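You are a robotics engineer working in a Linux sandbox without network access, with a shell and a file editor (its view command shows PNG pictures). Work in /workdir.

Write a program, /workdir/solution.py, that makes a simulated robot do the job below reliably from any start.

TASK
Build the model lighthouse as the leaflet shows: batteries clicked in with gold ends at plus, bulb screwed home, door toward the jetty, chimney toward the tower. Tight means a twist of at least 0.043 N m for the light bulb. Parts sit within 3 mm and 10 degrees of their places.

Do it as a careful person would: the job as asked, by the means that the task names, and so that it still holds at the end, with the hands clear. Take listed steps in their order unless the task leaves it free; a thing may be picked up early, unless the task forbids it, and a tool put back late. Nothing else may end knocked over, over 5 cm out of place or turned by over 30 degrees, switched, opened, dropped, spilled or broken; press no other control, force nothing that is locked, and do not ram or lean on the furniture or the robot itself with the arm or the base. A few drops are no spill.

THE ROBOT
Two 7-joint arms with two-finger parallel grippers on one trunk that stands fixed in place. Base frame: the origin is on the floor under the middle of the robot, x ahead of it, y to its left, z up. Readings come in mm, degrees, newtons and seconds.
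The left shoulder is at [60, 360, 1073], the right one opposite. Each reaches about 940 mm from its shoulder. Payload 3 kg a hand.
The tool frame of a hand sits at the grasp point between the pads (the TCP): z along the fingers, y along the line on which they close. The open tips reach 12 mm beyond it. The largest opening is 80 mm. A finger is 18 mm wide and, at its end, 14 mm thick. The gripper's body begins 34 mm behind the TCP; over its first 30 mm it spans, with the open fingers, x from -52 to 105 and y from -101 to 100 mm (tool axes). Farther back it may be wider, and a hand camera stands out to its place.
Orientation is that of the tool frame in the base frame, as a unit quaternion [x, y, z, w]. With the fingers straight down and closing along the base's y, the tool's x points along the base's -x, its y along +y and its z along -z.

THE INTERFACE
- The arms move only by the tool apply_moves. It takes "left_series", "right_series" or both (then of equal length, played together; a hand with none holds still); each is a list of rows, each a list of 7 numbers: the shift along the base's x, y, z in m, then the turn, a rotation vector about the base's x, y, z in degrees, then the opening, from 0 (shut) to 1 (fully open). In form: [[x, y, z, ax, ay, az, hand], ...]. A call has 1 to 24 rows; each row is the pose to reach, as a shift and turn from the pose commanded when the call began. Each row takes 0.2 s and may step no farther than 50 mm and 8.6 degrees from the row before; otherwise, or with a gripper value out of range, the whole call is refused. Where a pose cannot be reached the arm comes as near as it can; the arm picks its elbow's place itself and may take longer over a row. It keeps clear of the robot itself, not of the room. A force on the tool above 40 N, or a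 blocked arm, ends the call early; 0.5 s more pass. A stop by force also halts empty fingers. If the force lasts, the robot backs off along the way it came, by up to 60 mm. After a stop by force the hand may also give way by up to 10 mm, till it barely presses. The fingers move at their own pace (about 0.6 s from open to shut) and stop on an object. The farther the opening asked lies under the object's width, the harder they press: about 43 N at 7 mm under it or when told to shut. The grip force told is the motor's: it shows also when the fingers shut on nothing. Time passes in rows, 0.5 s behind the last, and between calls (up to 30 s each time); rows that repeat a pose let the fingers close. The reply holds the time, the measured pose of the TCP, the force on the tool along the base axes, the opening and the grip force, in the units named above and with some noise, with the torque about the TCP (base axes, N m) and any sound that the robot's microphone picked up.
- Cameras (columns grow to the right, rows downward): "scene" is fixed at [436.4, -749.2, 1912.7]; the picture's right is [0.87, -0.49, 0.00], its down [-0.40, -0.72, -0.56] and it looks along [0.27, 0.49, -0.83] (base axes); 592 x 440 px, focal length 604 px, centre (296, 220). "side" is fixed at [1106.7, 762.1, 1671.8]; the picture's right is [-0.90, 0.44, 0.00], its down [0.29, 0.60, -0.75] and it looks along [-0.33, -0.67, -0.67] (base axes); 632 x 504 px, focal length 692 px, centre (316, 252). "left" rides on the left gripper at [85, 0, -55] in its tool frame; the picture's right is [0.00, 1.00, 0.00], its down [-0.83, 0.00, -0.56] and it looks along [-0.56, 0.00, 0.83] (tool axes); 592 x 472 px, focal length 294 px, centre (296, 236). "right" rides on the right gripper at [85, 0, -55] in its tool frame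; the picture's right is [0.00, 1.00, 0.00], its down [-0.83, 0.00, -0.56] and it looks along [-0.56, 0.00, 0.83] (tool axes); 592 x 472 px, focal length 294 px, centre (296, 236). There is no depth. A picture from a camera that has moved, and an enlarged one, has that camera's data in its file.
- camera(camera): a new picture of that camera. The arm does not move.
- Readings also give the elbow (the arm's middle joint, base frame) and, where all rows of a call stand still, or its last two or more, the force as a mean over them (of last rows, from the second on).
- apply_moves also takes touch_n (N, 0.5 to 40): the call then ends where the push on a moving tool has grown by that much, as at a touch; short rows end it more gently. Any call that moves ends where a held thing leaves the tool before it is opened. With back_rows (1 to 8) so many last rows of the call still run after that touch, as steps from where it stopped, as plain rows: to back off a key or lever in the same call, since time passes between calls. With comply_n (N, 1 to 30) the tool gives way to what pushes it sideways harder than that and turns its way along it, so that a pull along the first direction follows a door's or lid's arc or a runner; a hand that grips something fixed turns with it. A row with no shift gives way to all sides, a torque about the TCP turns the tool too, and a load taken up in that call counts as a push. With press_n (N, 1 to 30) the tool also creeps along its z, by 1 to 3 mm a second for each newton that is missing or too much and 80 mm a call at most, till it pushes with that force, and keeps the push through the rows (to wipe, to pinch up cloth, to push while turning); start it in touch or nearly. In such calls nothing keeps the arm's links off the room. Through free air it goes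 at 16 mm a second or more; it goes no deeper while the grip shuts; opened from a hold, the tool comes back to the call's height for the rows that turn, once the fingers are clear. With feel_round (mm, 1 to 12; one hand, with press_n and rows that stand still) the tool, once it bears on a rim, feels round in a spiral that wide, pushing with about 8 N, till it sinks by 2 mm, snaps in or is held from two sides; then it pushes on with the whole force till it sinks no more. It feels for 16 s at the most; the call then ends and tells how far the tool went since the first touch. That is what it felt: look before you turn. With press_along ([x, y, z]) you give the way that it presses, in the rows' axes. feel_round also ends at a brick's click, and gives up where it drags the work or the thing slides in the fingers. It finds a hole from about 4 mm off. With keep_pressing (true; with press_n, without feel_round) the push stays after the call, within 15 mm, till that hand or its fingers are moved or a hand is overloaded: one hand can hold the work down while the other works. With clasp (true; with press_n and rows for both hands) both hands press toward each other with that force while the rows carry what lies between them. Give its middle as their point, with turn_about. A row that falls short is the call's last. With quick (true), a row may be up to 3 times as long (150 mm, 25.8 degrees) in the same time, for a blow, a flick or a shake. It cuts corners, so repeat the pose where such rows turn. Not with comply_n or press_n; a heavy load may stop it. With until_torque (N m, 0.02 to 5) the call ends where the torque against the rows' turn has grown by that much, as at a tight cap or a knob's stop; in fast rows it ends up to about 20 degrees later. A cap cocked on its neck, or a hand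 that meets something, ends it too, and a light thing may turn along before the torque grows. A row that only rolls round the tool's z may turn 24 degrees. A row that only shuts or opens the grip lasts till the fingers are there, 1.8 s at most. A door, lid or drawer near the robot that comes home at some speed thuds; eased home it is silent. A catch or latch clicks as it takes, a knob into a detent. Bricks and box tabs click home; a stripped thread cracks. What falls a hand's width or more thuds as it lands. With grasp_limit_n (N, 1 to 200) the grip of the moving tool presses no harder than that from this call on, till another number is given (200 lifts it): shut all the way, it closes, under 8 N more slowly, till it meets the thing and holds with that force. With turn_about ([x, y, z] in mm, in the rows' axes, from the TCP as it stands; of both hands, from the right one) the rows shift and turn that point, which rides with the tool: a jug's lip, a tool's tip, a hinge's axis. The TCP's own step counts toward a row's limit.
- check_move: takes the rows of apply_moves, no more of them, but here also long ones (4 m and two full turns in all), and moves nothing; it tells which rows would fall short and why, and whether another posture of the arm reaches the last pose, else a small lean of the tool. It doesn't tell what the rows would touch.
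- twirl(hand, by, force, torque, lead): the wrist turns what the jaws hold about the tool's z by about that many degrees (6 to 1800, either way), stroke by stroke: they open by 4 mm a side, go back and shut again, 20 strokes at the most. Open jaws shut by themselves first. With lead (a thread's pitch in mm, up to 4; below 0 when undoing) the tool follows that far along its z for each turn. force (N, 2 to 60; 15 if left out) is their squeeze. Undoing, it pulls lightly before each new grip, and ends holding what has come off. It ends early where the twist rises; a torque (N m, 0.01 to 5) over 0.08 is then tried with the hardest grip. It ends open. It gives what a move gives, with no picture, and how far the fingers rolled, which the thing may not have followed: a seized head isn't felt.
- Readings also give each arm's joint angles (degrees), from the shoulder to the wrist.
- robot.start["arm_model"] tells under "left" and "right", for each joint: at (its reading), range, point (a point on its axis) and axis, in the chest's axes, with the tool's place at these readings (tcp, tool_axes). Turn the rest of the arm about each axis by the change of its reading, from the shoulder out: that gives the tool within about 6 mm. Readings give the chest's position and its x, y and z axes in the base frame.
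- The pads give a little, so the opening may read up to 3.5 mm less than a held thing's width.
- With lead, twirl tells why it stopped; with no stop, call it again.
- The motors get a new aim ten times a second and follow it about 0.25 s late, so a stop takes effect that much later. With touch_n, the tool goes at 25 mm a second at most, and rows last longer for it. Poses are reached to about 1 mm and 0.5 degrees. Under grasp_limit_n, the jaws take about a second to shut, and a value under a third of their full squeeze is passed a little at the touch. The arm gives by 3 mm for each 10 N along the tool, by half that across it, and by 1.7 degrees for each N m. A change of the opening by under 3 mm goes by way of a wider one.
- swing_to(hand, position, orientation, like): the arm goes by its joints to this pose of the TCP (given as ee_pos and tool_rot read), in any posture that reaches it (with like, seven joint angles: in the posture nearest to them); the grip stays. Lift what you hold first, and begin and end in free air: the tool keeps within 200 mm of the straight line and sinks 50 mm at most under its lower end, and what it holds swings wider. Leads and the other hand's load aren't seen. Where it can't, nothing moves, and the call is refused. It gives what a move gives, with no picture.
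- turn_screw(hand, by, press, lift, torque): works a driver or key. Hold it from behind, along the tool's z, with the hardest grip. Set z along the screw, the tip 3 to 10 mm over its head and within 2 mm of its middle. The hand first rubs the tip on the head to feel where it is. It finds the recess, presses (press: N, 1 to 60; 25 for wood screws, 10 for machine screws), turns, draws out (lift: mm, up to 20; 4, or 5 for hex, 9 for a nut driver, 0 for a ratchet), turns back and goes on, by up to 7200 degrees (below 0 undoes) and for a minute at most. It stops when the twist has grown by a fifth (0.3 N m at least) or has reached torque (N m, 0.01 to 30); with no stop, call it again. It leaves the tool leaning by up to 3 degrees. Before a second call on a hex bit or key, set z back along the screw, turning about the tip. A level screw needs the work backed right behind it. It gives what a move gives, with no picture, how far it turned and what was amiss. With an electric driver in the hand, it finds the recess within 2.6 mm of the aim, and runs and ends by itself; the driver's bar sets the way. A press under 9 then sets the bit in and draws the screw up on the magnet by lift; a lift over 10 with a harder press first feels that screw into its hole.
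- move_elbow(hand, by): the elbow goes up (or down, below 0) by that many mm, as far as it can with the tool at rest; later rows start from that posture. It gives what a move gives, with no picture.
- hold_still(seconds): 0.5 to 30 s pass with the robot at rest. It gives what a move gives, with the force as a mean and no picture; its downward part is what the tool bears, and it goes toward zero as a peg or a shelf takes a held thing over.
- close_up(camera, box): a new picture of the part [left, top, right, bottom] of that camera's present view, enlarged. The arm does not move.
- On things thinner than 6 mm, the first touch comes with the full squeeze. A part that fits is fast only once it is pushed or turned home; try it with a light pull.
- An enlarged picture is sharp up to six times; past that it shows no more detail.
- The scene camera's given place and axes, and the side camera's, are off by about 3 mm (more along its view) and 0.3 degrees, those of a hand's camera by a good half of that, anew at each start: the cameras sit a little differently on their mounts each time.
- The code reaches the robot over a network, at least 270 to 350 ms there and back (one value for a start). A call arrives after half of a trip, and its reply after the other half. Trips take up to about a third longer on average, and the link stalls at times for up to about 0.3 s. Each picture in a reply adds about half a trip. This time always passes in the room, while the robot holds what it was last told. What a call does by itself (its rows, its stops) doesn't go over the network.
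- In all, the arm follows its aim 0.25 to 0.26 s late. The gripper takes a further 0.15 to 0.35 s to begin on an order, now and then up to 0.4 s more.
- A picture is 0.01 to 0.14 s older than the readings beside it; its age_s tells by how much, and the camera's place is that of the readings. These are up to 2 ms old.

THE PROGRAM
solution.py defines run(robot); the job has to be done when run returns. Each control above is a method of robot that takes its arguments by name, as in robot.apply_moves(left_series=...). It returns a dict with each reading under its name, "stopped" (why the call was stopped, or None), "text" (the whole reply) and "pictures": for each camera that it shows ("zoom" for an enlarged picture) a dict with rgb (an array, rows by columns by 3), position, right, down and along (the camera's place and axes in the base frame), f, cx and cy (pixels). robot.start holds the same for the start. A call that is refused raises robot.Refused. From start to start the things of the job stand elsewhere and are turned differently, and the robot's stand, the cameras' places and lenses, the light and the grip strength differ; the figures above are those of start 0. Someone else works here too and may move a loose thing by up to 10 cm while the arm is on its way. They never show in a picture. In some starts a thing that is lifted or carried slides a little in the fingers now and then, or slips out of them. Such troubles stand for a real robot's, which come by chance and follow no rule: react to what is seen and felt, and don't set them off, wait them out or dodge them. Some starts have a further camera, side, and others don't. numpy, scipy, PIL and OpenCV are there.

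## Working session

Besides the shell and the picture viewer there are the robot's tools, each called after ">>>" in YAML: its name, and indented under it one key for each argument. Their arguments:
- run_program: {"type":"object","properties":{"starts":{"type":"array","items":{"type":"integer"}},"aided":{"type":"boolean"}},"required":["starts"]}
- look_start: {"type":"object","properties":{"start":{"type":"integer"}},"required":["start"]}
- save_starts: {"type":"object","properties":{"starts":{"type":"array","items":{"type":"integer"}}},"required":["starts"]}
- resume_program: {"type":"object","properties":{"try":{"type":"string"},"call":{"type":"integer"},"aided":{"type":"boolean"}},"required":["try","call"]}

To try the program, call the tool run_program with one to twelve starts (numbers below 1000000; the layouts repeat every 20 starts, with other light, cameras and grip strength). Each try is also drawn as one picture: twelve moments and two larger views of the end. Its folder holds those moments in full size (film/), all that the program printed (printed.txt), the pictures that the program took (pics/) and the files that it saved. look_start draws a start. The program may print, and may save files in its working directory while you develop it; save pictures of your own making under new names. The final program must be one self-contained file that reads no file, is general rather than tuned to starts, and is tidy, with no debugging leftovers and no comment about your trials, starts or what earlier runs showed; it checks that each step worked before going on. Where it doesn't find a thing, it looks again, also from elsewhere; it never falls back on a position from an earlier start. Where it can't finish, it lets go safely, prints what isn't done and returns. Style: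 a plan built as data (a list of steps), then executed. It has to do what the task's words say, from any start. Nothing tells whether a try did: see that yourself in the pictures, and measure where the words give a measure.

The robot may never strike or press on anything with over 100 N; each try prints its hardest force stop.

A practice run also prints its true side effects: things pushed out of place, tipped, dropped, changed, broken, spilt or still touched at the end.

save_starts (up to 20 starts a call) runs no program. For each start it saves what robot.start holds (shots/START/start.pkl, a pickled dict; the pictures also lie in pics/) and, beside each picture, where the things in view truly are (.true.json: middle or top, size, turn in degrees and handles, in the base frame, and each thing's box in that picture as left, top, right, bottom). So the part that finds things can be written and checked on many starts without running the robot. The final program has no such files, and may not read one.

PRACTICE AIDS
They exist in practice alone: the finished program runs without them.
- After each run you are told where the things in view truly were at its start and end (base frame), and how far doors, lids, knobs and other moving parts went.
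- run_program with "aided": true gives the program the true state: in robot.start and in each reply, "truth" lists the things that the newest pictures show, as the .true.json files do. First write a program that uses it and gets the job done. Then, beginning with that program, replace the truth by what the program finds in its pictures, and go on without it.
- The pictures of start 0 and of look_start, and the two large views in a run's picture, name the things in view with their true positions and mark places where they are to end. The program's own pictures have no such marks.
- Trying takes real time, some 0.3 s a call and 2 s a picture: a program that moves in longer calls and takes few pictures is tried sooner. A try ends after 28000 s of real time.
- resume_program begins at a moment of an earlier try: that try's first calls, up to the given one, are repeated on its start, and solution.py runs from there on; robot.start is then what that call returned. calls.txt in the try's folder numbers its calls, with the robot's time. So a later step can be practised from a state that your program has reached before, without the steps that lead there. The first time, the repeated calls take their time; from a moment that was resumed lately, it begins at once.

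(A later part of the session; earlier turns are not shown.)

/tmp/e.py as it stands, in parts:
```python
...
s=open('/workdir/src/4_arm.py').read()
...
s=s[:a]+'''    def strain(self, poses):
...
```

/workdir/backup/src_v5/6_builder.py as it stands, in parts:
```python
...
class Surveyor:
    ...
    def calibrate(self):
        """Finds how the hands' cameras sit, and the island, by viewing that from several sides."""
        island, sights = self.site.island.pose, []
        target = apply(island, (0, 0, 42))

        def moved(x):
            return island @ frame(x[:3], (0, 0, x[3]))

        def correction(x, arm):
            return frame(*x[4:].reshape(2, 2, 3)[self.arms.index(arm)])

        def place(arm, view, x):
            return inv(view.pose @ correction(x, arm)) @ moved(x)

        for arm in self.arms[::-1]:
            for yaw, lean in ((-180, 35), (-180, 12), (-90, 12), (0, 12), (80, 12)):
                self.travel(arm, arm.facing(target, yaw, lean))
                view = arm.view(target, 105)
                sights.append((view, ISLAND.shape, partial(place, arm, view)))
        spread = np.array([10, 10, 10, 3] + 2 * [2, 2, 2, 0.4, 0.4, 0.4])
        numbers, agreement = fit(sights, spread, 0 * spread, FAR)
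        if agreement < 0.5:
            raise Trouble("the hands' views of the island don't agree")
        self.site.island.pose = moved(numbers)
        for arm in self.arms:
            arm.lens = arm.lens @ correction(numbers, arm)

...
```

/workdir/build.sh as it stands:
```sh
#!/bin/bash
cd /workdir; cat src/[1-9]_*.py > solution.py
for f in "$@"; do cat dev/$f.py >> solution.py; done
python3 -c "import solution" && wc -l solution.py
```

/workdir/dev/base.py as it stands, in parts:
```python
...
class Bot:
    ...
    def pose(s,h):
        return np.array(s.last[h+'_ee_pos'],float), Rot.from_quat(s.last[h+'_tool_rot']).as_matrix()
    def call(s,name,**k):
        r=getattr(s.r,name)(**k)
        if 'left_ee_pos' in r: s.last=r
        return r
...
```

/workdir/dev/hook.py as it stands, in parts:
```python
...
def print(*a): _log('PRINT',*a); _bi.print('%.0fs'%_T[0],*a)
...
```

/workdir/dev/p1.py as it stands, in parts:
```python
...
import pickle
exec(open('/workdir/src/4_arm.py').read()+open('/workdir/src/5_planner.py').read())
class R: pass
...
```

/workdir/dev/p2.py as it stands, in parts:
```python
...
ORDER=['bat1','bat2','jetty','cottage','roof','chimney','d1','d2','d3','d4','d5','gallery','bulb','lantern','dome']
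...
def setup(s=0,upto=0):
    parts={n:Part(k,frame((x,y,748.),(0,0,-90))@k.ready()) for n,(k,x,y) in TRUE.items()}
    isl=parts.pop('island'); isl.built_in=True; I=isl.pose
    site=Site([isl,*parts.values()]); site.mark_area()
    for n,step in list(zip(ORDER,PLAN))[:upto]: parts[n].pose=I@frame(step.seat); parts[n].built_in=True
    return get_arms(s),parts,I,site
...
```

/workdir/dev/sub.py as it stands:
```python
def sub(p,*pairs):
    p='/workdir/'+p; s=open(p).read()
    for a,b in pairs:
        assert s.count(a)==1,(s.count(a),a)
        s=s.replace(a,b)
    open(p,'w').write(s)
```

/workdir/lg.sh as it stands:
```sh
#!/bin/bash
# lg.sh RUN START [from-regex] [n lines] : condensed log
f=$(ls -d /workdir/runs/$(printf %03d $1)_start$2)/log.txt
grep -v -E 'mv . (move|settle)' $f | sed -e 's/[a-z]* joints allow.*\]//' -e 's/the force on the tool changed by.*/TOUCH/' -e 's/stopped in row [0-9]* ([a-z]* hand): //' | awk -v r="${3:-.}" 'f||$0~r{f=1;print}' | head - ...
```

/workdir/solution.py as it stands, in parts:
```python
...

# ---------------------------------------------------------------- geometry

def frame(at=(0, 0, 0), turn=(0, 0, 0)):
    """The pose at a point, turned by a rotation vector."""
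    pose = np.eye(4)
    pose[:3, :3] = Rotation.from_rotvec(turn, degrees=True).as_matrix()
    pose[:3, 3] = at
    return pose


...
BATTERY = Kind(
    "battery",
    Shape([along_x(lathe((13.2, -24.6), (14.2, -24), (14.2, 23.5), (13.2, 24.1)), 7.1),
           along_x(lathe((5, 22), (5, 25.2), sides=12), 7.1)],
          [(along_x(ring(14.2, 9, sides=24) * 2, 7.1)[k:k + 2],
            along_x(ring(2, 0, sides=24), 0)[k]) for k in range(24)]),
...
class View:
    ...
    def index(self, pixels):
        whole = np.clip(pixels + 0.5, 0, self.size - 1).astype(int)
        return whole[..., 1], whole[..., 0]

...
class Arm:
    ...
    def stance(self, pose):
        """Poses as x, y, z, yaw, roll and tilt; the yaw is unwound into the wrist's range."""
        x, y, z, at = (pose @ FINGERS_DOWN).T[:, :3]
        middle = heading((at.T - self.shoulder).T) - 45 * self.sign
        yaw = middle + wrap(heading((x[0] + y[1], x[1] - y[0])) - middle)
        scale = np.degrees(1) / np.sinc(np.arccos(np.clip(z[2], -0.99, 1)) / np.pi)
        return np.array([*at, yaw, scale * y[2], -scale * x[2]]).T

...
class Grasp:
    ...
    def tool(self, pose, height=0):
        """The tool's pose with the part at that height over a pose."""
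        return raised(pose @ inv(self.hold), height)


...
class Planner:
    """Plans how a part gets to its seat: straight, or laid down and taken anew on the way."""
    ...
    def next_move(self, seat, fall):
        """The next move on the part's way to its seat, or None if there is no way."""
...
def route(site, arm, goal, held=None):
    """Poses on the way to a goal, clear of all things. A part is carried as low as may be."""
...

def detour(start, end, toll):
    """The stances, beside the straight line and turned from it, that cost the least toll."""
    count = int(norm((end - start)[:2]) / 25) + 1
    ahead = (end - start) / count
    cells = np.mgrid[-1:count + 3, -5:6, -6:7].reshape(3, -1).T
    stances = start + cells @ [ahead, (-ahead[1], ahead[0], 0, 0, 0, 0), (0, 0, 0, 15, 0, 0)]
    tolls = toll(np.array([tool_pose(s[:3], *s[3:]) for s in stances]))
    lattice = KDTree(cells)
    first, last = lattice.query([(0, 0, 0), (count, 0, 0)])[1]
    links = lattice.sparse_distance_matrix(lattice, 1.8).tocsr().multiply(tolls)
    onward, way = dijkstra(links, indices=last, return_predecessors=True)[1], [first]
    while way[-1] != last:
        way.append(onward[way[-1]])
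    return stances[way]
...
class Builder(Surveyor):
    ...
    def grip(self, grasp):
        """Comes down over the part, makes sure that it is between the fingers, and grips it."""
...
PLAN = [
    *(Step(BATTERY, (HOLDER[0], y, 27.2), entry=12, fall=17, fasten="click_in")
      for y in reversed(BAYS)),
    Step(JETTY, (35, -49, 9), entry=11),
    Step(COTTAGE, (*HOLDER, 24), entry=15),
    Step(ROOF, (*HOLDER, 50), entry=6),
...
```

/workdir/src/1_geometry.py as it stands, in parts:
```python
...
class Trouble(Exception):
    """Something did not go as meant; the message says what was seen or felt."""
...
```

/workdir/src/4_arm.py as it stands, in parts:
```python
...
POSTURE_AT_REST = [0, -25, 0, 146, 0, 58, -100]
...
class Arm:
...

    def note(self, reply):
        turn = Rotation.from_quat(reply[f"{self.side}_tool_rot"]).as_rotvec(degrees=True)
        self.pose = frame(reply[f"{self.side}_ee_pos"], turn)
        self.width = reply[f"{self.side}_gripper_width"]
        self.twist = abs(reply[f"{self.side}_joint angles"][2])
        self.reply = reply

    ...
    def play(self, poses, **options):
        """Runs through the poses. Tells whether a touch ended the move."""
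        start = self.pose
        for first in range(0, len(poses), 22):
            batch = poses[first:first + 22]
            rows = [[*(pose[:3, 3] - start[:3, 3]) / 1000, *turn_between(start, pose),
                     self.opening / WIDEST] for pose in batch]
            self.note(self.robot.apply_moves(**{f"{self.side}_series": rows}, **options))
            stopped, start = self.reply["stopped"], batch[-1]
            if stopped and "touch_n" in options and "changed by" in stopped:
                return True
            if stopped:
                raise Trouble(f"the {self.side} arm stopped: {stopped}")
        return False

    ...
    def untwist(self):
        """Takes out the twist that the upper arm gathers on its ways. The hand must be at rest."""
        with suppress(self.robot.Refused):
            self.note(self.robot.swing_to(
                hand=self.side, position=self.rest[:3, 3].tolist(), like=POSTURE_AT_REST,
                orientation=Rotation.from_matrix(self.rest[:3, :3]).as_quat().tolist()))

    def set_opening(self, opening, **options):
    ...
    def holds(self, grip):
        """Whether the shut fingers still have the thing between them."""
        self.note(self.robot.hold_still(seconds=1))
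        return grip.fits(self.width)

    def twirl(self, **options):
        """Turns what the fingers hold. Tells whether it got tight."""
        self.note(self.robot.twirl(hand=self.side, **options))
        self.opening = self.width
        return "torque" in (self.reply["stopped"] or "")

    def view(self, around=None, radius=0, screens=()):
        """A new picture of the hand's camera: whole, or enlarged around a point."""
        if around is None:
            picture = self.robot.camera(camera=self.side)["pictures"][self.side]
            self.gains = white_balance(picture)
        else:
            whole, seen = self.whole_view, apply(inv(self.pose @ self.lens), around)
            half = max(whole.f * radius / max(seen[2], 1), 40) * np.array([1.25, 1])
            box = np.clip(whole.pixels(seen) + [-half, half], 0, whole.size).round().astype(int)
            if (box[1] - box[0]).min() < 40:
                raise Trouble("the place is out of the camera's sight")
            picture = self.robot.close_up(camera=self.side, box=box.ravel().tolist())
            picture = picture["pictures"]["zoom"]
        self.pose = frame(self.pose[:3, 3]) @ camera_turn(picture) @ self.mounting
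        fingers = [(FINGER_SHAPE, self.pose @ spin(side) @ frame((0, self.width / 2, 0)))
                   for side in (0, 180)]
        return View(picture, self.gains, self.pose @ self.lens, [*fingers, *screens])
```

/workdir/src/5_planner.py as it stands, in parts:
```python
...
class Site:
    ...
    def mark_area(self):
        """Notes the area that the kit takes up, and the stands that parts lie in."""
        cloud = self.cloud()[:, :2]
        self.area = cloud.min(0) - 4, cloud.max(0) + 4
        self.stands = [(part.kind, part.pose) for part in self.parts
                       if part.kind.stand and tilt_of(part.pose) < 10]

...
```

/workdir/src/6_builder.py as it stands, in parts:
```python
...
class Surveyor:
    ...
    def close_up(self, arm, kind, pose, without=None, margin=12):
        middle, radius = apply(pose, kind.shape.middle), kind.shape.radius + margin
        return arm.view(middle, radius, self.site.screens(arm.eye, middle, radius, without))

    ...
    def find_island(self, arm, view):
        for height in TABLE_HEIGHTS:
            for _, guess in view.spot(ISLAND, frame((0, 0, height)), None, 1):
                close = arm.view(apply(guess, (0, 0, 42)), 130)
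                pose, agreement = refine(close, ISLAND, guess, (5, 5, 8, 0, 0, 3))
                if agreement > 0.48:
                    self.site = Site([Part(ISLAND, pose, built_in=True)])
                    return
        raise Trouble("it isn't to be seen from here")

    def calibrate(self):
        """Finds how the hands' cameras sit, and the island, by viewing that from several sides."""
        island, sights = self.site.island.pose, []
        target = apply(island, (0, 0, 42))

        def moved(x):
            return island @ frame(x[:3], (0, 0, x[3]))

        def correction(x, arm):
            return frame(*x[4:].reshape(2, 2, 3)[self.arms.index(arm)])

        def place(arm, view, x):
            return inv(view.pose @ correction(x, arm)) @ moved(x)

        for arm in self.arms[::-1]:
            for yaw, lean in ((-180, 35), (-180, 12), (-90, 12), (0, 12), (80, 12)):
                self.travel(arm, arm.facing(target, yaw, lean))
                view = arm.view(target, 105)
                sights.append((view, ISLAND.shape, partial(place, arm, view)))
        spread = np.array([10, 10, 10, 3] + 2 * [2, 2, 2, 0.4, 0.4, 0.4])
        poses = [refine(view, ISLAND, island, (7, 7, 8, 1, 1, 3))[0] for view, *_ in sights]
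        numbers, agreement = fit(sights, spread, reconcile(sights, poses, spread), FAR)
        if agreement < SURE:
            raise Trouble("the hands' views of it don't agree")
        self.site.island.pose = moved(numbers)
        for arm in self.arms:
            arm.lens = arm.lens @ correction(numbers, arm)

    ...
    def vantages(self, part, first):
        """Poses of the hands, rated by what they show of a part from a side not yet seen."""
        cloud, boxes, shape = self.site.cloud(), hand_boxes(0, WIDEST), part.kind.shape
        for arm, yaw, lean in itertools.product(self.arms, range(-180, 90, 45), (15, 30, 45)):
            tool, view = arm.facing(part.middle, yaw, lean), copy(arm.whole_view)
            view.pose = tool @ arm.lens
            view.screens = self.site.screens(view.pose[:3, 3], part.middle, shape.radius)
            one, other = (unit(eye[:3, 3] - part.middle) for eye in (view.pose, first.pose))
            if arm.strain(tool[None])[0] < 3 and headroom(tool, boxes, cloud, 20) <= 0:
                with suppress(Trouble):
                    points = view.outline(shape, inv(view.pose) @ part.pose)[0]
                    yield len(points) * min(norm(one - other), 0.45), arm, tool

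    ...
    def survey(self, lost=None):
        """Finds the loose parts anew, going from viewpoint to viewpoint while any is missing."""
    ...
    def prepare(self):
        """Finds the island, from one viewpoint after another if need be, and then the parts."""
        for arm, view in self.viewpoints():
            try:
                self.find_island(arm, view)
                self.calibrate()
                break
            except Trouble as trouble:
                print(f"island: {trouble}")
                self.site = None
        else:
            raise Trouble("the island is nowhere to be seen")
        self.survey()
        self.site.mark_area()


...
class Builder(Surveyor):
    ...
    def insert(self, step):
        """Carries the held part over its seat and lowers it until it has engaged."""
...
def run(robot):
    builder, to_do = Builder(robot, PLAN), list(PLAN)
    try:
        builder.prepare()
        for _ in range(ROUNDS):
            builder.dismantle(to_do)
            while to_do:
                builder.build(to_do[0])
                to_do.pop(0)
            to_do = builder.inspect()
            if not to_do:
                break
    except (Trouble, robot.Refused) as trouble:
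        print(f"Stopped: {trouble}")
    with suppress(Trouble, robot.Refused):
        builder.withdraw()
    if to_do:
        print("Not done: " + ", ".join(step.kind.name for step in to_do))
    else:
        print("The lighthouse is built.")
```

```bash
cd /workdir; for s in 032_start27 036_start3002 036_start3033 036_start3049; do echo == $s; awk '/left the tool/&&/ mv /{print substr($0,1,90); f=1} f&&/TRUE battery/{print "   ",$0} /PLAN/{if(f)print "   ",substr($0,1,150); f=0}' runs/$s/log.txt; done; ./lg.sh 36 3002 'left the tool' 400 | grep -E "PLAN|PRINT|grip |check_hold|set_down" | head -30
```

```text
== 032_start27
302/119     mv r move<travel [706.4  -0.5 811.3  -1.1  -0.1  -0.2] F [0.7, -1.2, 0.2] w 0.
    312/124   TRUE battery [695.0, 41.0, 759.0] -169.0 0
    425/163   TRUE battery [682.0, 106.0, 755.0] -171.0 73
    485/186 PLAN battery left 49.8 cost 19.9 rise 0.0 [682.1 104.9 767.2  98.7   0.1  15.5] [ 686.9   68.4  767.8 -180.2   -0.    33. ] relay
== 036_start3002
290/122     mv r move<travel [701.8  23.3 875.8  -0.5   0.3  -0.1] F [-0.1, 0.3, -0.2] w 0
    300/127   TRUE battery [706.0, -13.0, 755.0] -172.0 72
    355/150 PLAN wide drum left 50.7 cost 2.2 rise 0.0 [759.8  30.7 772.6 -80.   -0.  -15. ] [793.   51.9 772.6 -10.1   0.  -15. ] relay
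426/176     mv l move<travel [ 686.6   68.8  787.9 -179.9    0.2   33.1] F [0.9, 0.1, 0.8]
    446/185   TRUE battery [690.0, 68.0, 756.0] -89.0 80
    497/208 PLAN battery right 14.2 cost 6.8 rise 16.9 [690.   68.  762.9  90.6  -0.3  -5.9] [ 747.8 -163.4  789.5   89.9    0.    -8. ] seat
== 036_start3033
234/95     mv r move<travel [698.   46.6 796.8  67.    0.2  -8.4] F [-0.5, -0.3, 1.7] w 0.
    244/100   TRUE battery [691.0, 66.0, 756.0] -92.0 16
    308/126 PLAN battery right 14.2 cost 7.9 rise 13.1 [689.7  64.3 765.   87.7   0.2  -5.4] [ 772.2 -162.5  789.6   90.2    0.    -8. ] seat
457/182     mv r move<travel [675.3 -52.  824.   27.2  -0.1  -0.1] F [2.0, -0.5, -1.0] w 0
    466/187   TRUE battery [688.0, 3.0, 755.0] -169.0 41
    519/209 PLAN battery right 49.8 cost 20.1 rise 0.0 [687.5   3.8 767.  101.2   0.2  14.8] [687.2  69.6 766.6 180.1  -0.   15. ] relay
593/238     mv r move<travel [695.7  46.5 784.1  62.   -0.1   0.1] F [-0.2, -0.2, 0.0] w 0
    603/243   TRUE battery [690.0, 52.0, 757.0] -89.0 28
    658/266 PLAN battery right 14.2 cost 9.5 rise 16.7 [689.3  52.  764.   91.2  -0.8   3.2] [ 748.2 -161.8  788.4   90.2    0.    -0. ] seat
== 036_start3049
232/95     mv r move<travel [698.8  46.1 785.5  56.5   0.   -0.4] F [-0.4, -0.6, 0.1] w 0.
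    242/100   TRUE battery [698.0, 44.0, 759.0] -106.0 0
    303/126 PLAN battery right 14.2 cost 7.7 rise 13.6 [698.1  43.5 765.6  74.4   0.6   0.2] [ 772.3 -162.   788.4   90.2   -0.    -0. ] seat
684/296     mv l move<travel [ 781.6   74.8  851.1 -187.8    0.3   28.5] F [-0.4, -1.7, 0.
    745/323 PLAN widest drum left 55.5 cost 8.0 rise 74.4 [ 846.1   96.   774.4 -190.1   -0.5   33.1] [ 756.9  -68.6  797.7 -169.8    0.    33. ] seat
290/122 PRINT battery, attempt 1: the right arm stopped: the held thing left the tool; the commanded pose is now the measured one
355/150 PLAN wide drum left 50.7 cost 2.2 rise 0.0 [759.8  30.7 772.6 -80.   -0.  -15. ] [793.   51.9 772.6 -10.1   0.  -15. ] relay
366/152   LOC 63 grip wide drum q0.95 c0.97 [759.8  29.5 747.7] d [-0.2  0.3  0. ] [-0. -0.  0.] 0.3s
372/156   LOC 64 grip wide drum q0.92 c1.00 [759.8  29.5 747.7] d [-0.  0. -0.] [-0.  0. -0.] 0.3s
380/159   LOC 65 check_hold wide drum q0.98 c0.84 [795.1  51.3 767.9] d [-0.1 -0.1  0.4] [ 0.3 -0.1 -0. ] 0.2s
383/160     mv l set_down<bring [793.   51.6 771.9  -9.9  -0.4 -15. ] F [0.6, -0.3, 2.9] w 48.5 J [37, 64, -19, 69, 22, 35, 4]
385/161     mv l set_opening<let_go<set_down [792.9  51.8 770.   -9.9  -0.4 -15. ] F [0.0, 0.3, -0.2] w 57.5 J [37, 65, -19, 69, 22, 35, 4]
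387/163   LOC 66 set_down wide drum q0.93 c1.00 [794.3  51.2 747.7] d [-0.2 -0.5 -0. ] [-0. -0. -0.] 0.2s
387/163 PLAN battery left 49.8 cost 19.5 rise 0.0 [705.6  -9.9 766.8  97.8  -0.3  32.8] [ 686.8   68.9  767.5 -180.2   -0.    33. ] relay
395/165   LOC 67 grip battery q0.99 c1.00 [706.4 -12.7 747.4] d [-0.   0.3  0. ] [ 0.  -0.   0.1] 0.2s
405/172   LOC 68 grip battery q0.99 c1.00 [706.4 -13.2 747.4] d [ 0.  -0.5  0. ] [ 0.  -0.  -0.1] 0.2s
426/176 PRINT battery, attempt 2: the left arm stopped: the held thing left the tool; the commanded pose is now the measured one
497/208 PLAN battery right 14.2 cost 6.8 rise 16.9 [690.   68.  762.9  90.6  -0.3  -5.9] [ 747.8 -163.4  789.5   89.9    0.    -8. ] seat
513/212   LOC 94 grip battery q0.96 c1.00 [689.8  68.5 748.2] d [-0.3  0.2  0. ] [ 0.  0. -0.] 0.3s
525/220   LOC 95 grip battery q0.98 c0.48 [689.8  68.6 748.2] d [0.  0.1 0. ] [ 0.  -0.   0.1] 0.3s
542/224   LOC 96 check_hold battery q0.97 c0.93 [ 747.9 -163.   809.2] d [ 0.1 -0.   0.9] [0.  1.2 0. ] 0.3s
564/238 PLAN jetty right 74 cost 4.0 rise 0.0 [ 682.7 -280.4  762.7   -0.1   -0.     0. ] [ 690.8 -155.5  771.7   -0.1    0.     0. ] seat
570/240   LOC 99 grip jetty q0.78 c1.00 [ 682.7 -280.3  747.7] d [ 0.1  0.1 -0. ] [ 0.  0. -0.] 0.2s
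577/244   LOC 100 grip jetty q0.97 c1.00 [ 683.1 -280.8  747.7] d [ 0.3 -0.5  0. ] [-0.   0.   0.1] 0.2s
586/247   LOC 101 check_hold jetty q0.95 c1.00 [ 690.8 -155.1  789.9] d [ 0.1 -0.   0.4] [-0.   0.2 -0. ] 0.2s
599/255 PLAN cottage right 56 cost 5.0 rise 0.0 [ 844.6 -290.6  773.7   89.9   -0.     0. ] [ 759.8 -162.5  797.7   89.9    0.    -0. ] seat
605/257   LOC 103 grip cottage q0.77 c0.91 [ 845.1 -290.   747.7] d [0.5 0.7 0. ] [-0.  0. -0.] 0.3s
611/261   LOC 104 grip cottage q0.82 c0.91 [ 845.  -290.2  747.7] d [-0.1 -0.3 -0. ] [-0.   0.   0.1] 0.3s
623/265   LOC 105 check_hold cottage q0.88 c0.87 [ 760.  -163.   808.9] d [-0.3 -0.1  0. ] [-0.   0.1  0.1] 0.4s
633/270 PLAN roof right 58 cost 4.0 rise 0.0 [ 754.7 -292.6  767.2   89.9    0.     0. ] [ 759.8 -162.5  817.2   89.9    0.    -0. ] seat
637/272   LOC 107 grip roof q0.97 c1.00 [ 754.9 -292.2  747.7] d [ 0.3  0.3 -0. ] [-0. -0.  0.] 0.3s
645/277   LOC 108 grip roof q0.96 c1.00 [ 755.  -292.1  747.7] d [ 0.1  0.1 -0. ] [0. 0. 0.] 0.3s
656/280   LOC 109 check_hold roof q0.94 c1.00 [ 759.  -162.7  826.4] d [ 0.1 -0.1 -0.1] [-0.   0.1  0.1] 0.2s
672/290 PLAN chimney right 14 cost 1.0 rise 0.0 [ 686.5 -355.6  768.7   89.8    0.     0. ] [ 759.8 -144.5  848.7   89.9    0.    -0. ] seat
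677/292   LOC 111 grip chimney q0.94 c1.00 [ 686.9 -355.5  747.7] d [0.4 0.1 0. ] [-0.   0.   0.2] 0.2s
```

```bash
cd /workdir; cat dev/r3.py; cat dev/base.py | head -40
```

```text
from p2 import *
import cv2
arms,parts,I,site=setup(0)
tiles=[]
for n,step in zip(ORDER,PLAN):
    seat=I@frame(step.seat); im=np.full((330,660,3),255,np.uint8)
    px=lambda p:(int(220-p[1]),int(920-p[0]))
    for p in site.cloud(): cv2.circle(im,px(p),0,(120,120,120))
    for k in range(4):
        g=Planner(site,arms,parts[n]).next_move(seat,step.fall)
        g.arm.pose=g.tool(g.pick); g.arm.width=g.grip.width; t=time.process_time()
        R=np.array(route(site,g.arm,g.tool(g.place,20 if g.rest is not None else step.entry+22),g))
        print(n,desc(g),'%.1fs'%(time.process_time()-t),len(R))
        for a,b in zip(R@g.hold,(R@g.hold)[1:]):
            h=min(1,(b[2,3]-748)/170); cv2.line(im,px(a[:3,3]),px(b[:3,3]),(255*(1-h),0,255*h),3)
        if g.rest is None: break
        parts[n].pose=g.rest
    parts[n].pose=seat; parts[n].built_in=True; cv2.putText(im,n,(5,20),0,0.7,(0,0,0),2); tiles.append(cv2.resize(im,None,fx=.75,fy=.75,interpolation=cv2.INTER_AREA))
cv2.imwrite('/workdir/v/a.png',np.vstack([np.hstack(tiles[i:i+3]) for i in range(0,15,3)]))
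import numpy as np, pickle, time, cv2
from scipy.spatial.transform import Rotation as Rot
np.set_printoptions(precision=2, suppress=True, linewidth=160)
def toolR(yaw=0., lean=0., head=0.):
    """fingers down; rolled by yaw about vertical, then leaned by lean toward heading head"""
    R0=np.diag([-1.,1.,-1.])
    h=np.radians(head)
    ax=np.array([np.sin(h),-np.cos(h),0])
    return Rot.from_rotvec(ax*np.radians(lean)).as_matrix()@Rot.from_euler('z',yaw,degrees=True).as_matrix()@R0
class Bot:
    def __init__(s,robot):
        s.r=robot; s.last=robot.start; s.open={'left':1.,'right':1.}; s.log=[]; s.cmd={h:s.pose(h) for h in s.open}
    def pose(s,h):
        return np.array(s.last[h+'_ee_pos'],float), Rot.from_quat(s.last[h+'_tool_rot']).as_matrix()
    def call(s,name,**k):
        r=getattr(s.r,name)(**k)
        if 'left_ee_pos' in r: s.last=r
        return r
    def move(s,h,p=None,R=None,op=None,step=40.,rstep=8.,hold=0,**k):
        p0,R0=s.cmd[h]
        p=p0 if p is None else np.array(p,float); R=R0 if R is None else R
        if op is not None: s.open[h]=op
        rv=Rot.from_matrix(R@R0.T).as_rotvec(degrees=True); d=p-p0
        n=max(1,int(np.ceil(max(np.linalg.norm(d)/step,np.linalg.norm(rv)/rstep))))
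        while n+hold>24:
            f=20/n
            r=s.call('apply_moves',**{h+'_series':[list(d*i/n/1000)+list(rv*i/n)+[s.open[h]] for i in range(1,21)]},**k)
            if r['stopped']: s.cmd[h]=s.pose(h); return r
            s.cmd[h]=(p0+d*f,Rot.from_rotvec(rv*f,degrees=True).as_matrix()@R0)
            return s.move(h,p,R,op,step,rstep,hold,**k)
        rows=[list(d*i/n/1000)+list(rv*i/n)+[s.open[h]] for i in range(1,n+1)]
        rows+=[rows[-1]]*hold
        r=s.call('apply_moves',**{h+'_series':rows},**k)
        p1,R1=s.pose(h)
        s.cmd[h]=(p1,R1) if r['stopped'] or np.linalg.norm(p1-p)>6 or 'press_n' in k or 'comply_n' in k else (p,R)
        print('mv',p,'e',p1-p,'F',r[h+'_contact_force'],'w',r[h+'_gripper_width'],'q4 %.0f'%r[h+'_joint angles'][3],*extra(r))
        return r
    def keep(s,tag,pic):
        s.log.append((tag,pic,{k:v for k,v in s.last.items() if k not in('pictures','text','arm_model')}))
    def shot(s,cam,tag=''):
```

```bash
cd /workdir/dev; cat p2.py | head -30; cat > r4.py <<'E'
from p2 import *
import solution
arms,parts,I,site=setup(0)
src=open('/workdir/solution.py').read()
i=src.index('def detour'); j=src.index('# ------',i)
for back in (1,3):
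  exec(src[i:j].replace('-1:count + 3','-%d:count + 3'%back),solution.__dict__)
  for y in (9.5,40,69,130):
    b=parts[ORDER[0]]; site.parts=[p for p in site.parts if p.kind is not BATTERY or p is b]
    b.pose=b.pose.copy(); b.pose[:2,3]=(690.5,y)
    for step in PLAN[:2]:
        seat=I@frame(step.seat)
        g=Planner(site,arms,b).next_move(seat,step.fall)
        if g.rest is not None: continue
        g.arm.pose=g.tool(g.pick); g.arm.width=g.grip.width; t=time.process_time()
        R=np.array(route(site,g.arm,g.tool(g.place,step.entry+22),g)); S=g.arm.stance(R)
        print(back,y,'%.1fs'%(time.process_time()-t),len(R),'zmax %.0f'%S[:,2].max(),' '.join('%.0f,%.0f,%.0f/%.0f'%tuple(s[:4]) for s in S[::4]))
E
python3 r4.py
```

```text
import sys,time,pickle; sys.path[:0]=['/workdir']
exec(''.join(open('/workdir/src/'+f).read() for f in sorted(__import__('os').listdir('/workdir/src')) if f.endswith('.py')))
np.set_printoptions(precision=1,suppress=True,linewidth=170)
TRUE=dict(cottage=(COTTAGE,845,-290),roof=(ROOF,755,-292),chimney=(CHIMNEY,687,-355),jetty=(JETTY,683,-280),d1=(DRUMS[0],850,95),d2=(DRUMS[1],760,30),d3=(DRUMS[2],825,170),d4=(DRUMS[3],760,108),d5=(DRUMS[4],747,175),gallery=(GALLERY,850,8),lantern=(LANTERN,840,-390),dome=(DOME,765,-392),bat1=(BATTERY,690,40),bat2=(BATTERY,690,130),bulb=(BULB,695,-415),island=(ISLAND,740,-120))
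ORDER=['bat1','bat2','jetty','cottage','roof','chimney','d1','d2','d3','d4','d5','gallery','bulb','lantern','dome']
from functools import cache
@cache
def get_arms(s):
    class R: pass
    R.start=pickle.load(open(f'/workdir/shots/{s}/start.pkl','rb'))
    return [Arm(R,h) for h in('right','left')]
def setup(s=0,upto=0):
    parts={n:Part(k,frame((x,y,748.),(0,0,-90))@k.ready()) for n,(k,x,y) in TRUE.items()}
    isl=parts.pop('island'); isl.built_in=True; I=isl.pose
    site=Site([isl,*parts.values()]); site.mark_area()
    for n,step in list(zip(ORDER,PLAN))[:upto]: parts[n].pose=I@frame(step.seat); parts[n].built_in=True
    return get_arms(s),parts,I,site
def desc(g):
    if g is None: return 'None'
    a,b=g.arm.stance(g.tool(g.pick)),g.arm.stance(g.tool(g.place))
    return f"{g.arm.side[0]} w{g.grip.width:.0f}/{g.grip.low:.0f} c{g.cost:.1f} y{a[3]:.0f}>{b[3]:.0f} t{a[5]:.0f}>{b[5]:.0f} ro{a[4]:.0f}>{b[4]:.0f} r{g.rise:.0f} " + ('seat' if g.rest is None else f"to {g.rest[:2,3]} tilt {tilt_of(g.place):.0f}>{tilt_of(g.rest):.0f}")
if __name__=='__main__':
  arms,parts,I,site=setup(int(sys.argv[1]) if len(sys.argv)>1 else 0)
  for n,step in zip(ORDER,PLAN):
    seat=I@frame(step.seat)
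    for k in range(4):
        t=time.process_time(); g=Planner(site,arms,parts[n]).next_move(seat,step.fall); t1=time.process_time()
        g.arm.pose=g.tool(g.pick,20); g.arm.width=g.grip.width
        R=np.array(route(site,g.arm,g.tool(g.place,25 if g.rest is not None else step.entry+22),g))
        print(f'{n:8s}','%.1fs'%(t1-t),desc(g),'| route %.1fs n%d z mean %.0f max %.0f'%(time.process_time()-t1,len(R),(R@g.hold)[:,2,3].mean()-748,(R@g.hold)[:,2,3].max()-748))
1 9.5 4.6s 44 zmax 878 690,10,810/90 694,20,810/70 716,48,810/50 702,41,875/30 716,48,878/10 690,10,820/0 693,-33,820/10 678,-75,820/30 695,-111,820/40 709,-140,820/60 751,-154,820/80
1 9.5 4.2s 40 zmax 823 690,10,812/90 693,-21,812/110 691,-62,812/135 679,-98,812/155 688,-126,812/175 702,-166,820/180 712,-198,820/165 720,-219,820/145 720,-219,820/120 738,-181,820/100
1 69 5.0s 42 zmax 871 690,68,794/90 699,45,794/70 699,45,826/50 699,45,826/30 701,37,871/10 697,1,830/10 677,-41,830/30 675,-84,830/40 704,-118,830/50 730,-143,830/70 772,-163,830/90
1 69 4.7s 44 zmax 868 690,68,794/90 696,45,794/70 696,45,820/50 696,45,820/30 698,37,868/10 708,-1,829/0 685,-40,829/20 679,-82,829/30 686,-113,829/50 694,-144,829/70 725,-169,829/90
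3 9.5 4.6s 44 zmax 878 690,10,810/90 694,20,810/70 716,48,810/50 702,41,875/30 716,48,878/10 690,10,820/0 693,-33,820/10 678,-75,820/30 695,-111,820/40 709,-140,820/60 751,-154,820/80
3 9.5 4.7s 40 zmax 823 690,10,812/90 693,-21,812/110 691,-62,812/135 679,-98,812/155 688,-126,812/175 702,-166,820/180 712,-198,820/165 720,-219,820/145 720,-219,820/120 738,-181,820/100
3 69 5.7s 42 zmax 871 690,68,794/90 699,45,794/70 699,45,826/50 699,45,826/30 701,37,871/10 697,1,830/10 677,-41,830/30 675,-84,830/40 704,-118,830/50 730,-143,830/70 772,-163,830/90
3 69 5.3s 44 zmax 868 690,68,794/90 696,45,794/70 696,45,820/50 696,45,820/30 698,37,868/10 708,-1,829/0 685,-40,829/20 679,-82,829/30 686,-113,829/50 694,-144,829/70 725,-169,829/90
```

```bash
cd /workdir; ./lg.sh 36 3046 'PLAN cottage' 40; ./lg.sh 36 3005 'PLAN cottage' 200 | grep -v identify | head -40
```

```text
361/153 PLAN cottage right 56 cost 5.0 rise 0.0 [ 844.5 -290.5  774.1   89.9   -0.     0. ] [ 759.8 -162.4  798.1   89.9   -0.     0. ] seat
366/155   TRUE model lighthouse leaflet [1019.0, -211.0, 873.0] -91.0 0
366/155   LOC 43 grip cottage q0.75 c0.91 [ 844.8 -290.5  748.1] d [0.2 0.  0. ] [-0.  0.  0.] 0.3s
371/157     mv r grip<_c [ 844.6 -290.3  775.    90.    -0.1   -0.2] F [0.2, 1.2, -0.4] w 72.0 J [-2, 71, 15, 49, -16, 61, -80]
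371/158   LOC 44 grip cottage q0.78 c0.91 [ 844.4 -290.4  748.1] d [-0.4  0.1 -0. ] [ 0. -0.  0.] 0.3s
376/159     mv r set_opening<grip<_c [ 844.6 -290.1  774.9   90.     0.2    0.1] F [0.0, 0.0, 0.5] w 55.7 J [-2, 72, 14, 48, -16, 62, -80]
386/162   TRUE cottage [760.0, -163.0, 826.0] -90.0 0
386/162   LOC 45 check_hold cottage q0.85 c0.79 [ 760.1 -163.1  809.7] d [0.2 0.1 0.5] [-0.3 -0.  -0.1] 0.4s
391/164     mv r insert<bring [ 759.9 -160.9  801.1   89.9    0.6    0.4] F [-0.6, 0.2, -0.6] w 55.7 J [4, 54, 16, 79, -17, 50, -65] TOUCH
393/165     mv r set_opening<let_go<try_step [ 760.  -161.1  801.2   89.9    0.6    0.4] F [0.2, -1.0, -0.1] w 62.7 J [4, 54, 16, 79, -17, 50, -65]
395/166     mv r lift<let_go [ 760.2 -161.1  846.3   89.9    0.6    0.4] F [0.5, -0.1, 0.1] w 62.7 J [3, 49, 17, 80, -16, 54, -66]
395/167   TRUE cottage [760.0, -161.0, 790.0] -90.0 3
395/167   TRUE battery [748.0, -163.0, 782.0] -90.0 1
395/167   TRUE model island [739.0, -120.0, 825.0] -90.0 0
395/167   LOC 46 try_step cottage q0.78 c1.00 [ 759.9 -161.5  774.3] d [0.  1.6 2.1] [-2.7 -0.2 -0.1] 0.5s
395/167 PRINT cottage, attempt 1: it doesn't sit right in its seat
398/168     mv r lift<free_hands [ 759.9 -160.7  875.8   89.9    0.6    0.4] F [-0.1, 0.2, 0.3] w 62.7 J [3, 46, 18, 80, -16, 56, -66]
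398/168 PLAN cottage right 56 cost 2.2 rise 0.0 [ 759.8 -160.3  800.3   89.8   -0.2    2.7] [ 759.8 -162.4  798.1   89.9   -0.     0. ] seat
401/170   LOC 47 grip cottage q0.80 c1.00 [ 759.8 -161.6  774.3] d [-0.1 -0.1 -0. ] [-0.  0.  0.] 0.5s
406/172     mv r grip<_c [ 760.1 -160.5  800.4   89.8   -0.2    2.9] F [0.1, 0.3, 0.9] w 71.7 J [5, 54, 15, 79, -19, 51, -63]
406/173   LOC 48 grip cottage q0.70 c1.00 [ 759.9 -161.9  774.3] d [ 0.  -0.3 -0. ] [-0.  0.  0.] 0.5s
406/173   LOC 49 grip cottage q0.87 c1.00 [ 759.6 -161.2  773.7] d [-0.2  0.3 -0.6] [ 0.1  0.1 -0. ] 0.5s
410/174     mv r set_opening<grip<_c [ 760.1 -160.6  800.3   89.8   -0.2    2.9] F [0.1, -1.1, -0.2] w 55.5 J [5, 54, 15, 79, -19, 51, -63]
413/176   TRUE cottage [760.0, -161.0, 825.0] -90.0 0
413/176   LOC 50 check_hold cottage q0.81 c0.79 [ 759.6 -161.3  809. ] d [ 0.1  0.1 -0.5] [ 0.  -0.1 -0.1] 0.5s
418/178     mv r insert<bring [ 760.  -162.7  799.    89.8   -0.     0.3] F [-0.1, -0.2, 2.0] w 55.5 J [4, 53, 16, 80, -17, 49, -65]
420/179     mv r set_opening<let_go<try_step [ 759.4 -162.6  798.    90.3    0.     0.3] F [0.3, -0.1, -0.3] w 65.6 J [4, 54, 16, 80, -18, 49, -65]
422/180     mv r lift<let_go [ 759.7 -163.2  842.9   90.3    0.     0.3] F [0.3, -0.4, 0.5] w 62.5 J [3, 49, 17, 81, -17, 52, -66]
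422/181   TRUE cottage [760.0, -162.0, 788.0] -90.0 0
422/181   LOC 51 try_step cottage q0.80 c1.00 [ 760.  -162.5  772.2] d [ 0.1 -0.1  0. ] [-0.1 -0.3  0.4] 0.4s
422/181 PLAN roof right 58 cost 4.0 rise 0.0 [ 754.6 -292.3  767.6   90.     0.    -0. ] [ 759.8 -162.4  817.6   89.9   -0.     0. ] seat
427/183   LOC 52 grip roof q0.95 c1.00 [ 754.7 -292.4  748.1] d [ 0.1 -0.  -0. ] [ 0.   0.  -0.1] 0.3s
432/185     mv r grip<_c [ 755.3 -292.   768.6   89.8   -0.2   -0. ] F [-0.3, -0.6, 0.0] w 73.6 J [-7, 52, 15, 88, -17, 42, -75]
432/186   TRUE lighthouse board [765.0, -120.0, 750.0] -90.0 0
432/186   LOC 53 grip roof q0.95 c1.00 [ 754.8 -292.3  748.1] d [ 0.   0.1 -0. ] [ 0.  -0.   0.1] 0.3s
436/187     mv r set_opening<grip<_c [ 755.3 -292.   768.6   89.8   -0.2   -0. ] F [-0.3, 0.0, 0.1] w 57.2 J [-7, 52, 15, 88, -17, 42, -75]
444/189   TRUE cottage roof [760.0, -163.0, 846.0] -90.0 0
444/189   LOC 54 check_hold roof q0.96 c1.00 [ 759.1 -162.8  825.7] d [0.1 0.1 0.2] [ 0.1  0.  -0. ] 0.3s
452/193     mv r insert<bring [ 759.9 -162.1  818.5   89.8   -0.7   -0.1] F [-0.1, -0.1, 0.4] w 57.2 J [3, 51, 16, 82, -17, 49, -65] TOUCH
453/194     mv r set_opening<let_go<try_step [ 759.9 -162.2  818.5   89.8   -0.7   -0.1] F [0.9, -0.4, 0.2] w 65.3 J [3, 51, 16, 82, -17, 49, -65]
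376/161 PLAN cottage right 56 cost 5.0 rise 0.0 [ 845.  -290.7  774.1   90.    -0.     0. ] [ 760.3 -162.4  798.1   90.     0.     0. ] seat
382/163   TRUE cottage [820.0, -326.0, 764.0] -90.0 0
382/163   TRUE lighthouse board [765.0, -120.0, 750.0] -90.0 0
382/163   LOC 45 grip cottage q0.16 c0.50 [ 844.9 -291.2  748.1] d [-0.1 -0.6 -0. ] [-0.  -0.   0.4] 0.3s
382/163   LOC 46 grip cottage q0.20 c0.57 [ 839.1 -296.2  748.1] d [-6.7 -1.1 -0.7] [-16.1  -2.9  -1.7] 0.3s
382/163 PRINT cottage, attempt 1: it isn't where it should be
386/164     mv r lift<free_hands [ 844.1 -290.2  863.4   89.8   -0.2   -0. ] F [0.3, 0.2, -1.1] w 72.0 J [-5, 62, 18, 54, -18, 66, -78]
427/180   TRI 86 cottage 2 q0.89 [ 820.2 -326.1  748.1] d [ 0.  -0.1 -0. ] [-0.3  0.1 -0. ]
427/180   TRI 87 cottage 2 q0.89 [ 820.2 -326.1  748.1] d [ 0.1  0.2 -0. ] [ 0.3 -0.1 -0. ]
447/185 PLAN cottage right 4.2 cost 21.8 rise 0.0 [ 845.9 -325.9  779.2   90.4   -0.3    0.1] [ 786.2 -162.4  803.1   90.     0.     0. ] seat
466/189   LOC 90 grip cottage q0.77 c1.00 [ 820.2 -326.2  748.1] d [ 0.  -0.1  0. ] [0.  0.  0.1] 0.3s
472/192     mv r grip<_c [ 846.2 -327.2  777.8   90.5   -0.3    0. ] F [-0.1, -1.0, 0.4] w 20.3 J [-6, 71, 17, 51, -18, 60, -82]
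472/193   LOC 91 grip cottage q0.75 c1.00 [ 820.1 -326.4  748.1] d [-0.1 -0.2 -0. ] [ 0.   0.  -0.1] 0.3s
475/194     mv r set_opening<grip<_c [ 846.3 -327.3  777.9   90.5   -0.3    0. ] F [-0.1, -0.3, 0.7] w 3.3 J [-6, 71, 17, 51, -18, 60, -82]
485/197   TRUE cottage [760.0, -162.0, 827.0] -90.0 0
485/197   LOC 92 check_hold cottage q0.84 c0.84 [ 759.9 -162.2  811.2] d [-0.2 -0.1  0.1] [ 0.1 -0.1  0.2] 0.3s
492/200     mv r insert<bring [ 786.  -163.3  801.6   89.8   -0.4    0.1] F [0.6, 0.1, 1.8] w 3.3 J [3, 58, 18, 71, -19, 54, -66]
494/201     mv r set_opening<let_go<try_step [ 785.8 -163.2  801.1   90.2   -0.2    0. ] F [-0.3, -0.8, 1.5] w 11.5 J [3, 58, 18, 71, -19, 54, -66]
496/202     mv r lift<let_go [ 785.9 -163.8  846.3   90.2   -0.3    0. ] F [-0.5, -0.4, 0.3] w 11.4 J [2, 54, 19, 72, -18, 57, -66]
496/203   TRUE cottage [760.0, -162.0, 788.0] -90.0 0
496/203   TRUE battery [773.0, -162.0, 782.0] -90.0 4
496/203   TRUE model island [741.0, -120.0, 825.0] -90.0 0
496/203   LOC 93 try_step cottage q0.87 c1.00 [ 760.4 -162.4  772.3] d [ 0.1 -0.   0.2] [-0.1  0.1  0.4] 0.5s
496/203 PLAN roof right 58 cost 4.0 rise 0.0 [ 755.1 -292.5  767.6   90.    -0.     0. ] [ 760.3 -162.4  817.6   90.     0.     0. ] seat
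502/205   LOC 94 grip roof q0.96 c1.00 [ 755.  -292.7  748.1] d [-0.1 -0.3 -0. ] [ 0. -0.  0.] 0.3s
515/212     mv r grip<_c [ 754.4 -291.8  766.6   90.2   -0.1    0.2] F [0.6, -0.1, 0.1] w 73.9 J [-8, 52, 16, 88, -20, 42, -74]
515/213   LOC 95 grip roof q0.97 c0.70 [ 755.2 -292.4  748.1] d [ 0.2  0.3 -0. ] [0.  0.  0.1] 0.3s
518/214     mv r set_opening<grip<_c [ 754.4 -291.8  766.5   90.2   -0.1    0.2] F [-0.4, 0.3, 0.5] w 57.4 J [-8, 52, 16, 88, -20, 42, -74]
526/216   TRUE cottage roof [760.0, -162.0, 847.0] -90.0 0
526/216   LOC 96 check_hold roof q0.96 c0.85 [ 759.8 -162.3  826.7] d [ 0.4 -0.2 -0. ] [-0.2  0.   0. ] 0.3s
538/223     mv r insert<bring [ 760.7 -161.9  816.3   89.8    0.1    0.1] F [0.4, 0.2, 1.1] w 57.4 J [2, 52, 18, 80, -19, 51, -64]
540/224     mv r set_opening<let_go<try_step [ 760.7 -161.9  816.2   89.8    0.1    0.1] F [-0.6, -0.1, 0.0] w 65.2 J [2, 52, 18, 80, -19, 51, -64]
542/225     mv r lift<let_go [ 760.7 -160.9  860.5   89.9    0.1    0.1] F [-0.3, 0.2, 0.3] w 65.2 J [1, 48, 19, 80, -18, 55, -65]
542/226   TRUE cottage [761.0, -162.0, 788.0] -90.0 0
542/226   TRUE cottage roof [761.0, -162.0, 818.0] -90.0 0
542/226   LOC 97 try_step roof q0.98 c1.00 [ 760.9 -162.5  797.7] d [ 0.6 -0.1 -0.3] [-0.  -0.1 -0.3] 0.3s
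542/226 PLAN chimney right 14 cost 1.0 rise 0.0 [ 687.  -355.5  769.1   89.8    0.     0. ] [ 760.3 -144.4  849.1   90.     0.     0. ] seat
548/228   TRUE teal t-shirt [698.0, -555.0, 762.0] None None
548/228   LOC 98 grip chimney q0.96 c1.00 [ 687.  -355.8  748.1] d [ 0.  -0.3 -0. ] [0.  0.  0.3] 0.2s
560/235     mv r grip<_c [ 685.8 -356.1  767.9   90.3    0.2   -0.3] F [-0.2, 0.4, -0.9] w 30.4 J [-16, 42, 16, 108, -19, 33, -78]
```

```bash
cd /workdir; python3 - <<'E'
import sys; sys.path.insert(0,'dev')
from sub import sub
sub('src/4_arm.py',
('''    def note(self, reply):
''','''    def call(self, control, **arguments):
        try:
            return getattr(self.robot, control)(**arguments)
        except self.robot.Refused as refusal:
            raise Trouble(f"{control} was refused: {refusal}") from refusal

    def note(self, reply):
'''),
('self.robot.apply_moves(**{f"{self.side}_series": rows}, **options)','self.call("apply_moves", **{f"{self.side}_series": rows}, **options)'),
('''        with suppress(self.robot.Refused):
            self.note(self.robot.swing_to(
                hand=self.side, position=self.rest[:3, 3].tolist(), like=POSTURE_AT_REST,
                orientation=Rotation.from_matrix(self.rest[:3, :3]).as_quat().tolist()))
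''','''        position, turn = self.rest[:3, 3], Rotation.from_matrix(self.rest[:3, :3])
        with suppress(Trouble):
            self.note(self.call("swing_to", hand=self.side, position=position.tolist(),
                                orientation=turn.as_quat().tolist(), like=POSTURE_AT_REST))
'''),
('self.robot.hold_still(seconds=1)','self.call("hold_still", seconds=1)'),
('self.robot.twirl(hand=self.side, **options)','self.call("twirl", hand=self.side, **options)'),
('self.robot.camera(camera=self.side)','self.call("camera", camera=self.side)'),
('''            picture = self.robot.close_up(camera=self.side, box=box.ravel().tolist())
            picture = picture["pictures"]["zoom"]
''','''            reply = self.call("close_up", camera=self.side, box=box.ravel().tolist())
            picture = reply["pictures"]["zoom"]
'''))
sub('src/6_builder.py',
('''                self.calibrate()
                break
            except Trouble as trouble:
                print(f"island: {trouble}")
                self.site = None
        else:
            raise Trouble("the island is nowhere to be seen")
        self.survey()
        self.site.mark_area()
''','''                self.calibrate()
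                self.survey()
                self.site.mark_area()
                return
            except Trouble as trouble:
                print(f"finding the kit: {trouble}")
                self.site = None
        raise Trouble("the kit couldn't be made out from any viewpoint")
'''),
('''raise Trouble("it isn't to be seen from here")''','''raise Trouble("the island isn't to be seen from here")'''),
("the hands' views of it don't agree","the hands' views of the island don't agree"),
('except (Trouble, robot.Refused) as trouble:','except Trouble as trouble:'),
('suppress(Trouble, robot.Refused)','suppress(Trouble)'))
E
awk 'length>100' src/*.py; grep -n "self.robot" src/*.py; ./build.sh hook; cp -r src backup/src_v6
```

```text
src/4_arm.py:65:        self.robot, self.side, self.sign = robot, side, 1 if side == "left" else -1
src/4_arm.py:78:            return getattr(self.robot, control)(**arguments)
src/4_arm.py:79:        except self.robot.Refused as refusal:
1932 solution.py
```

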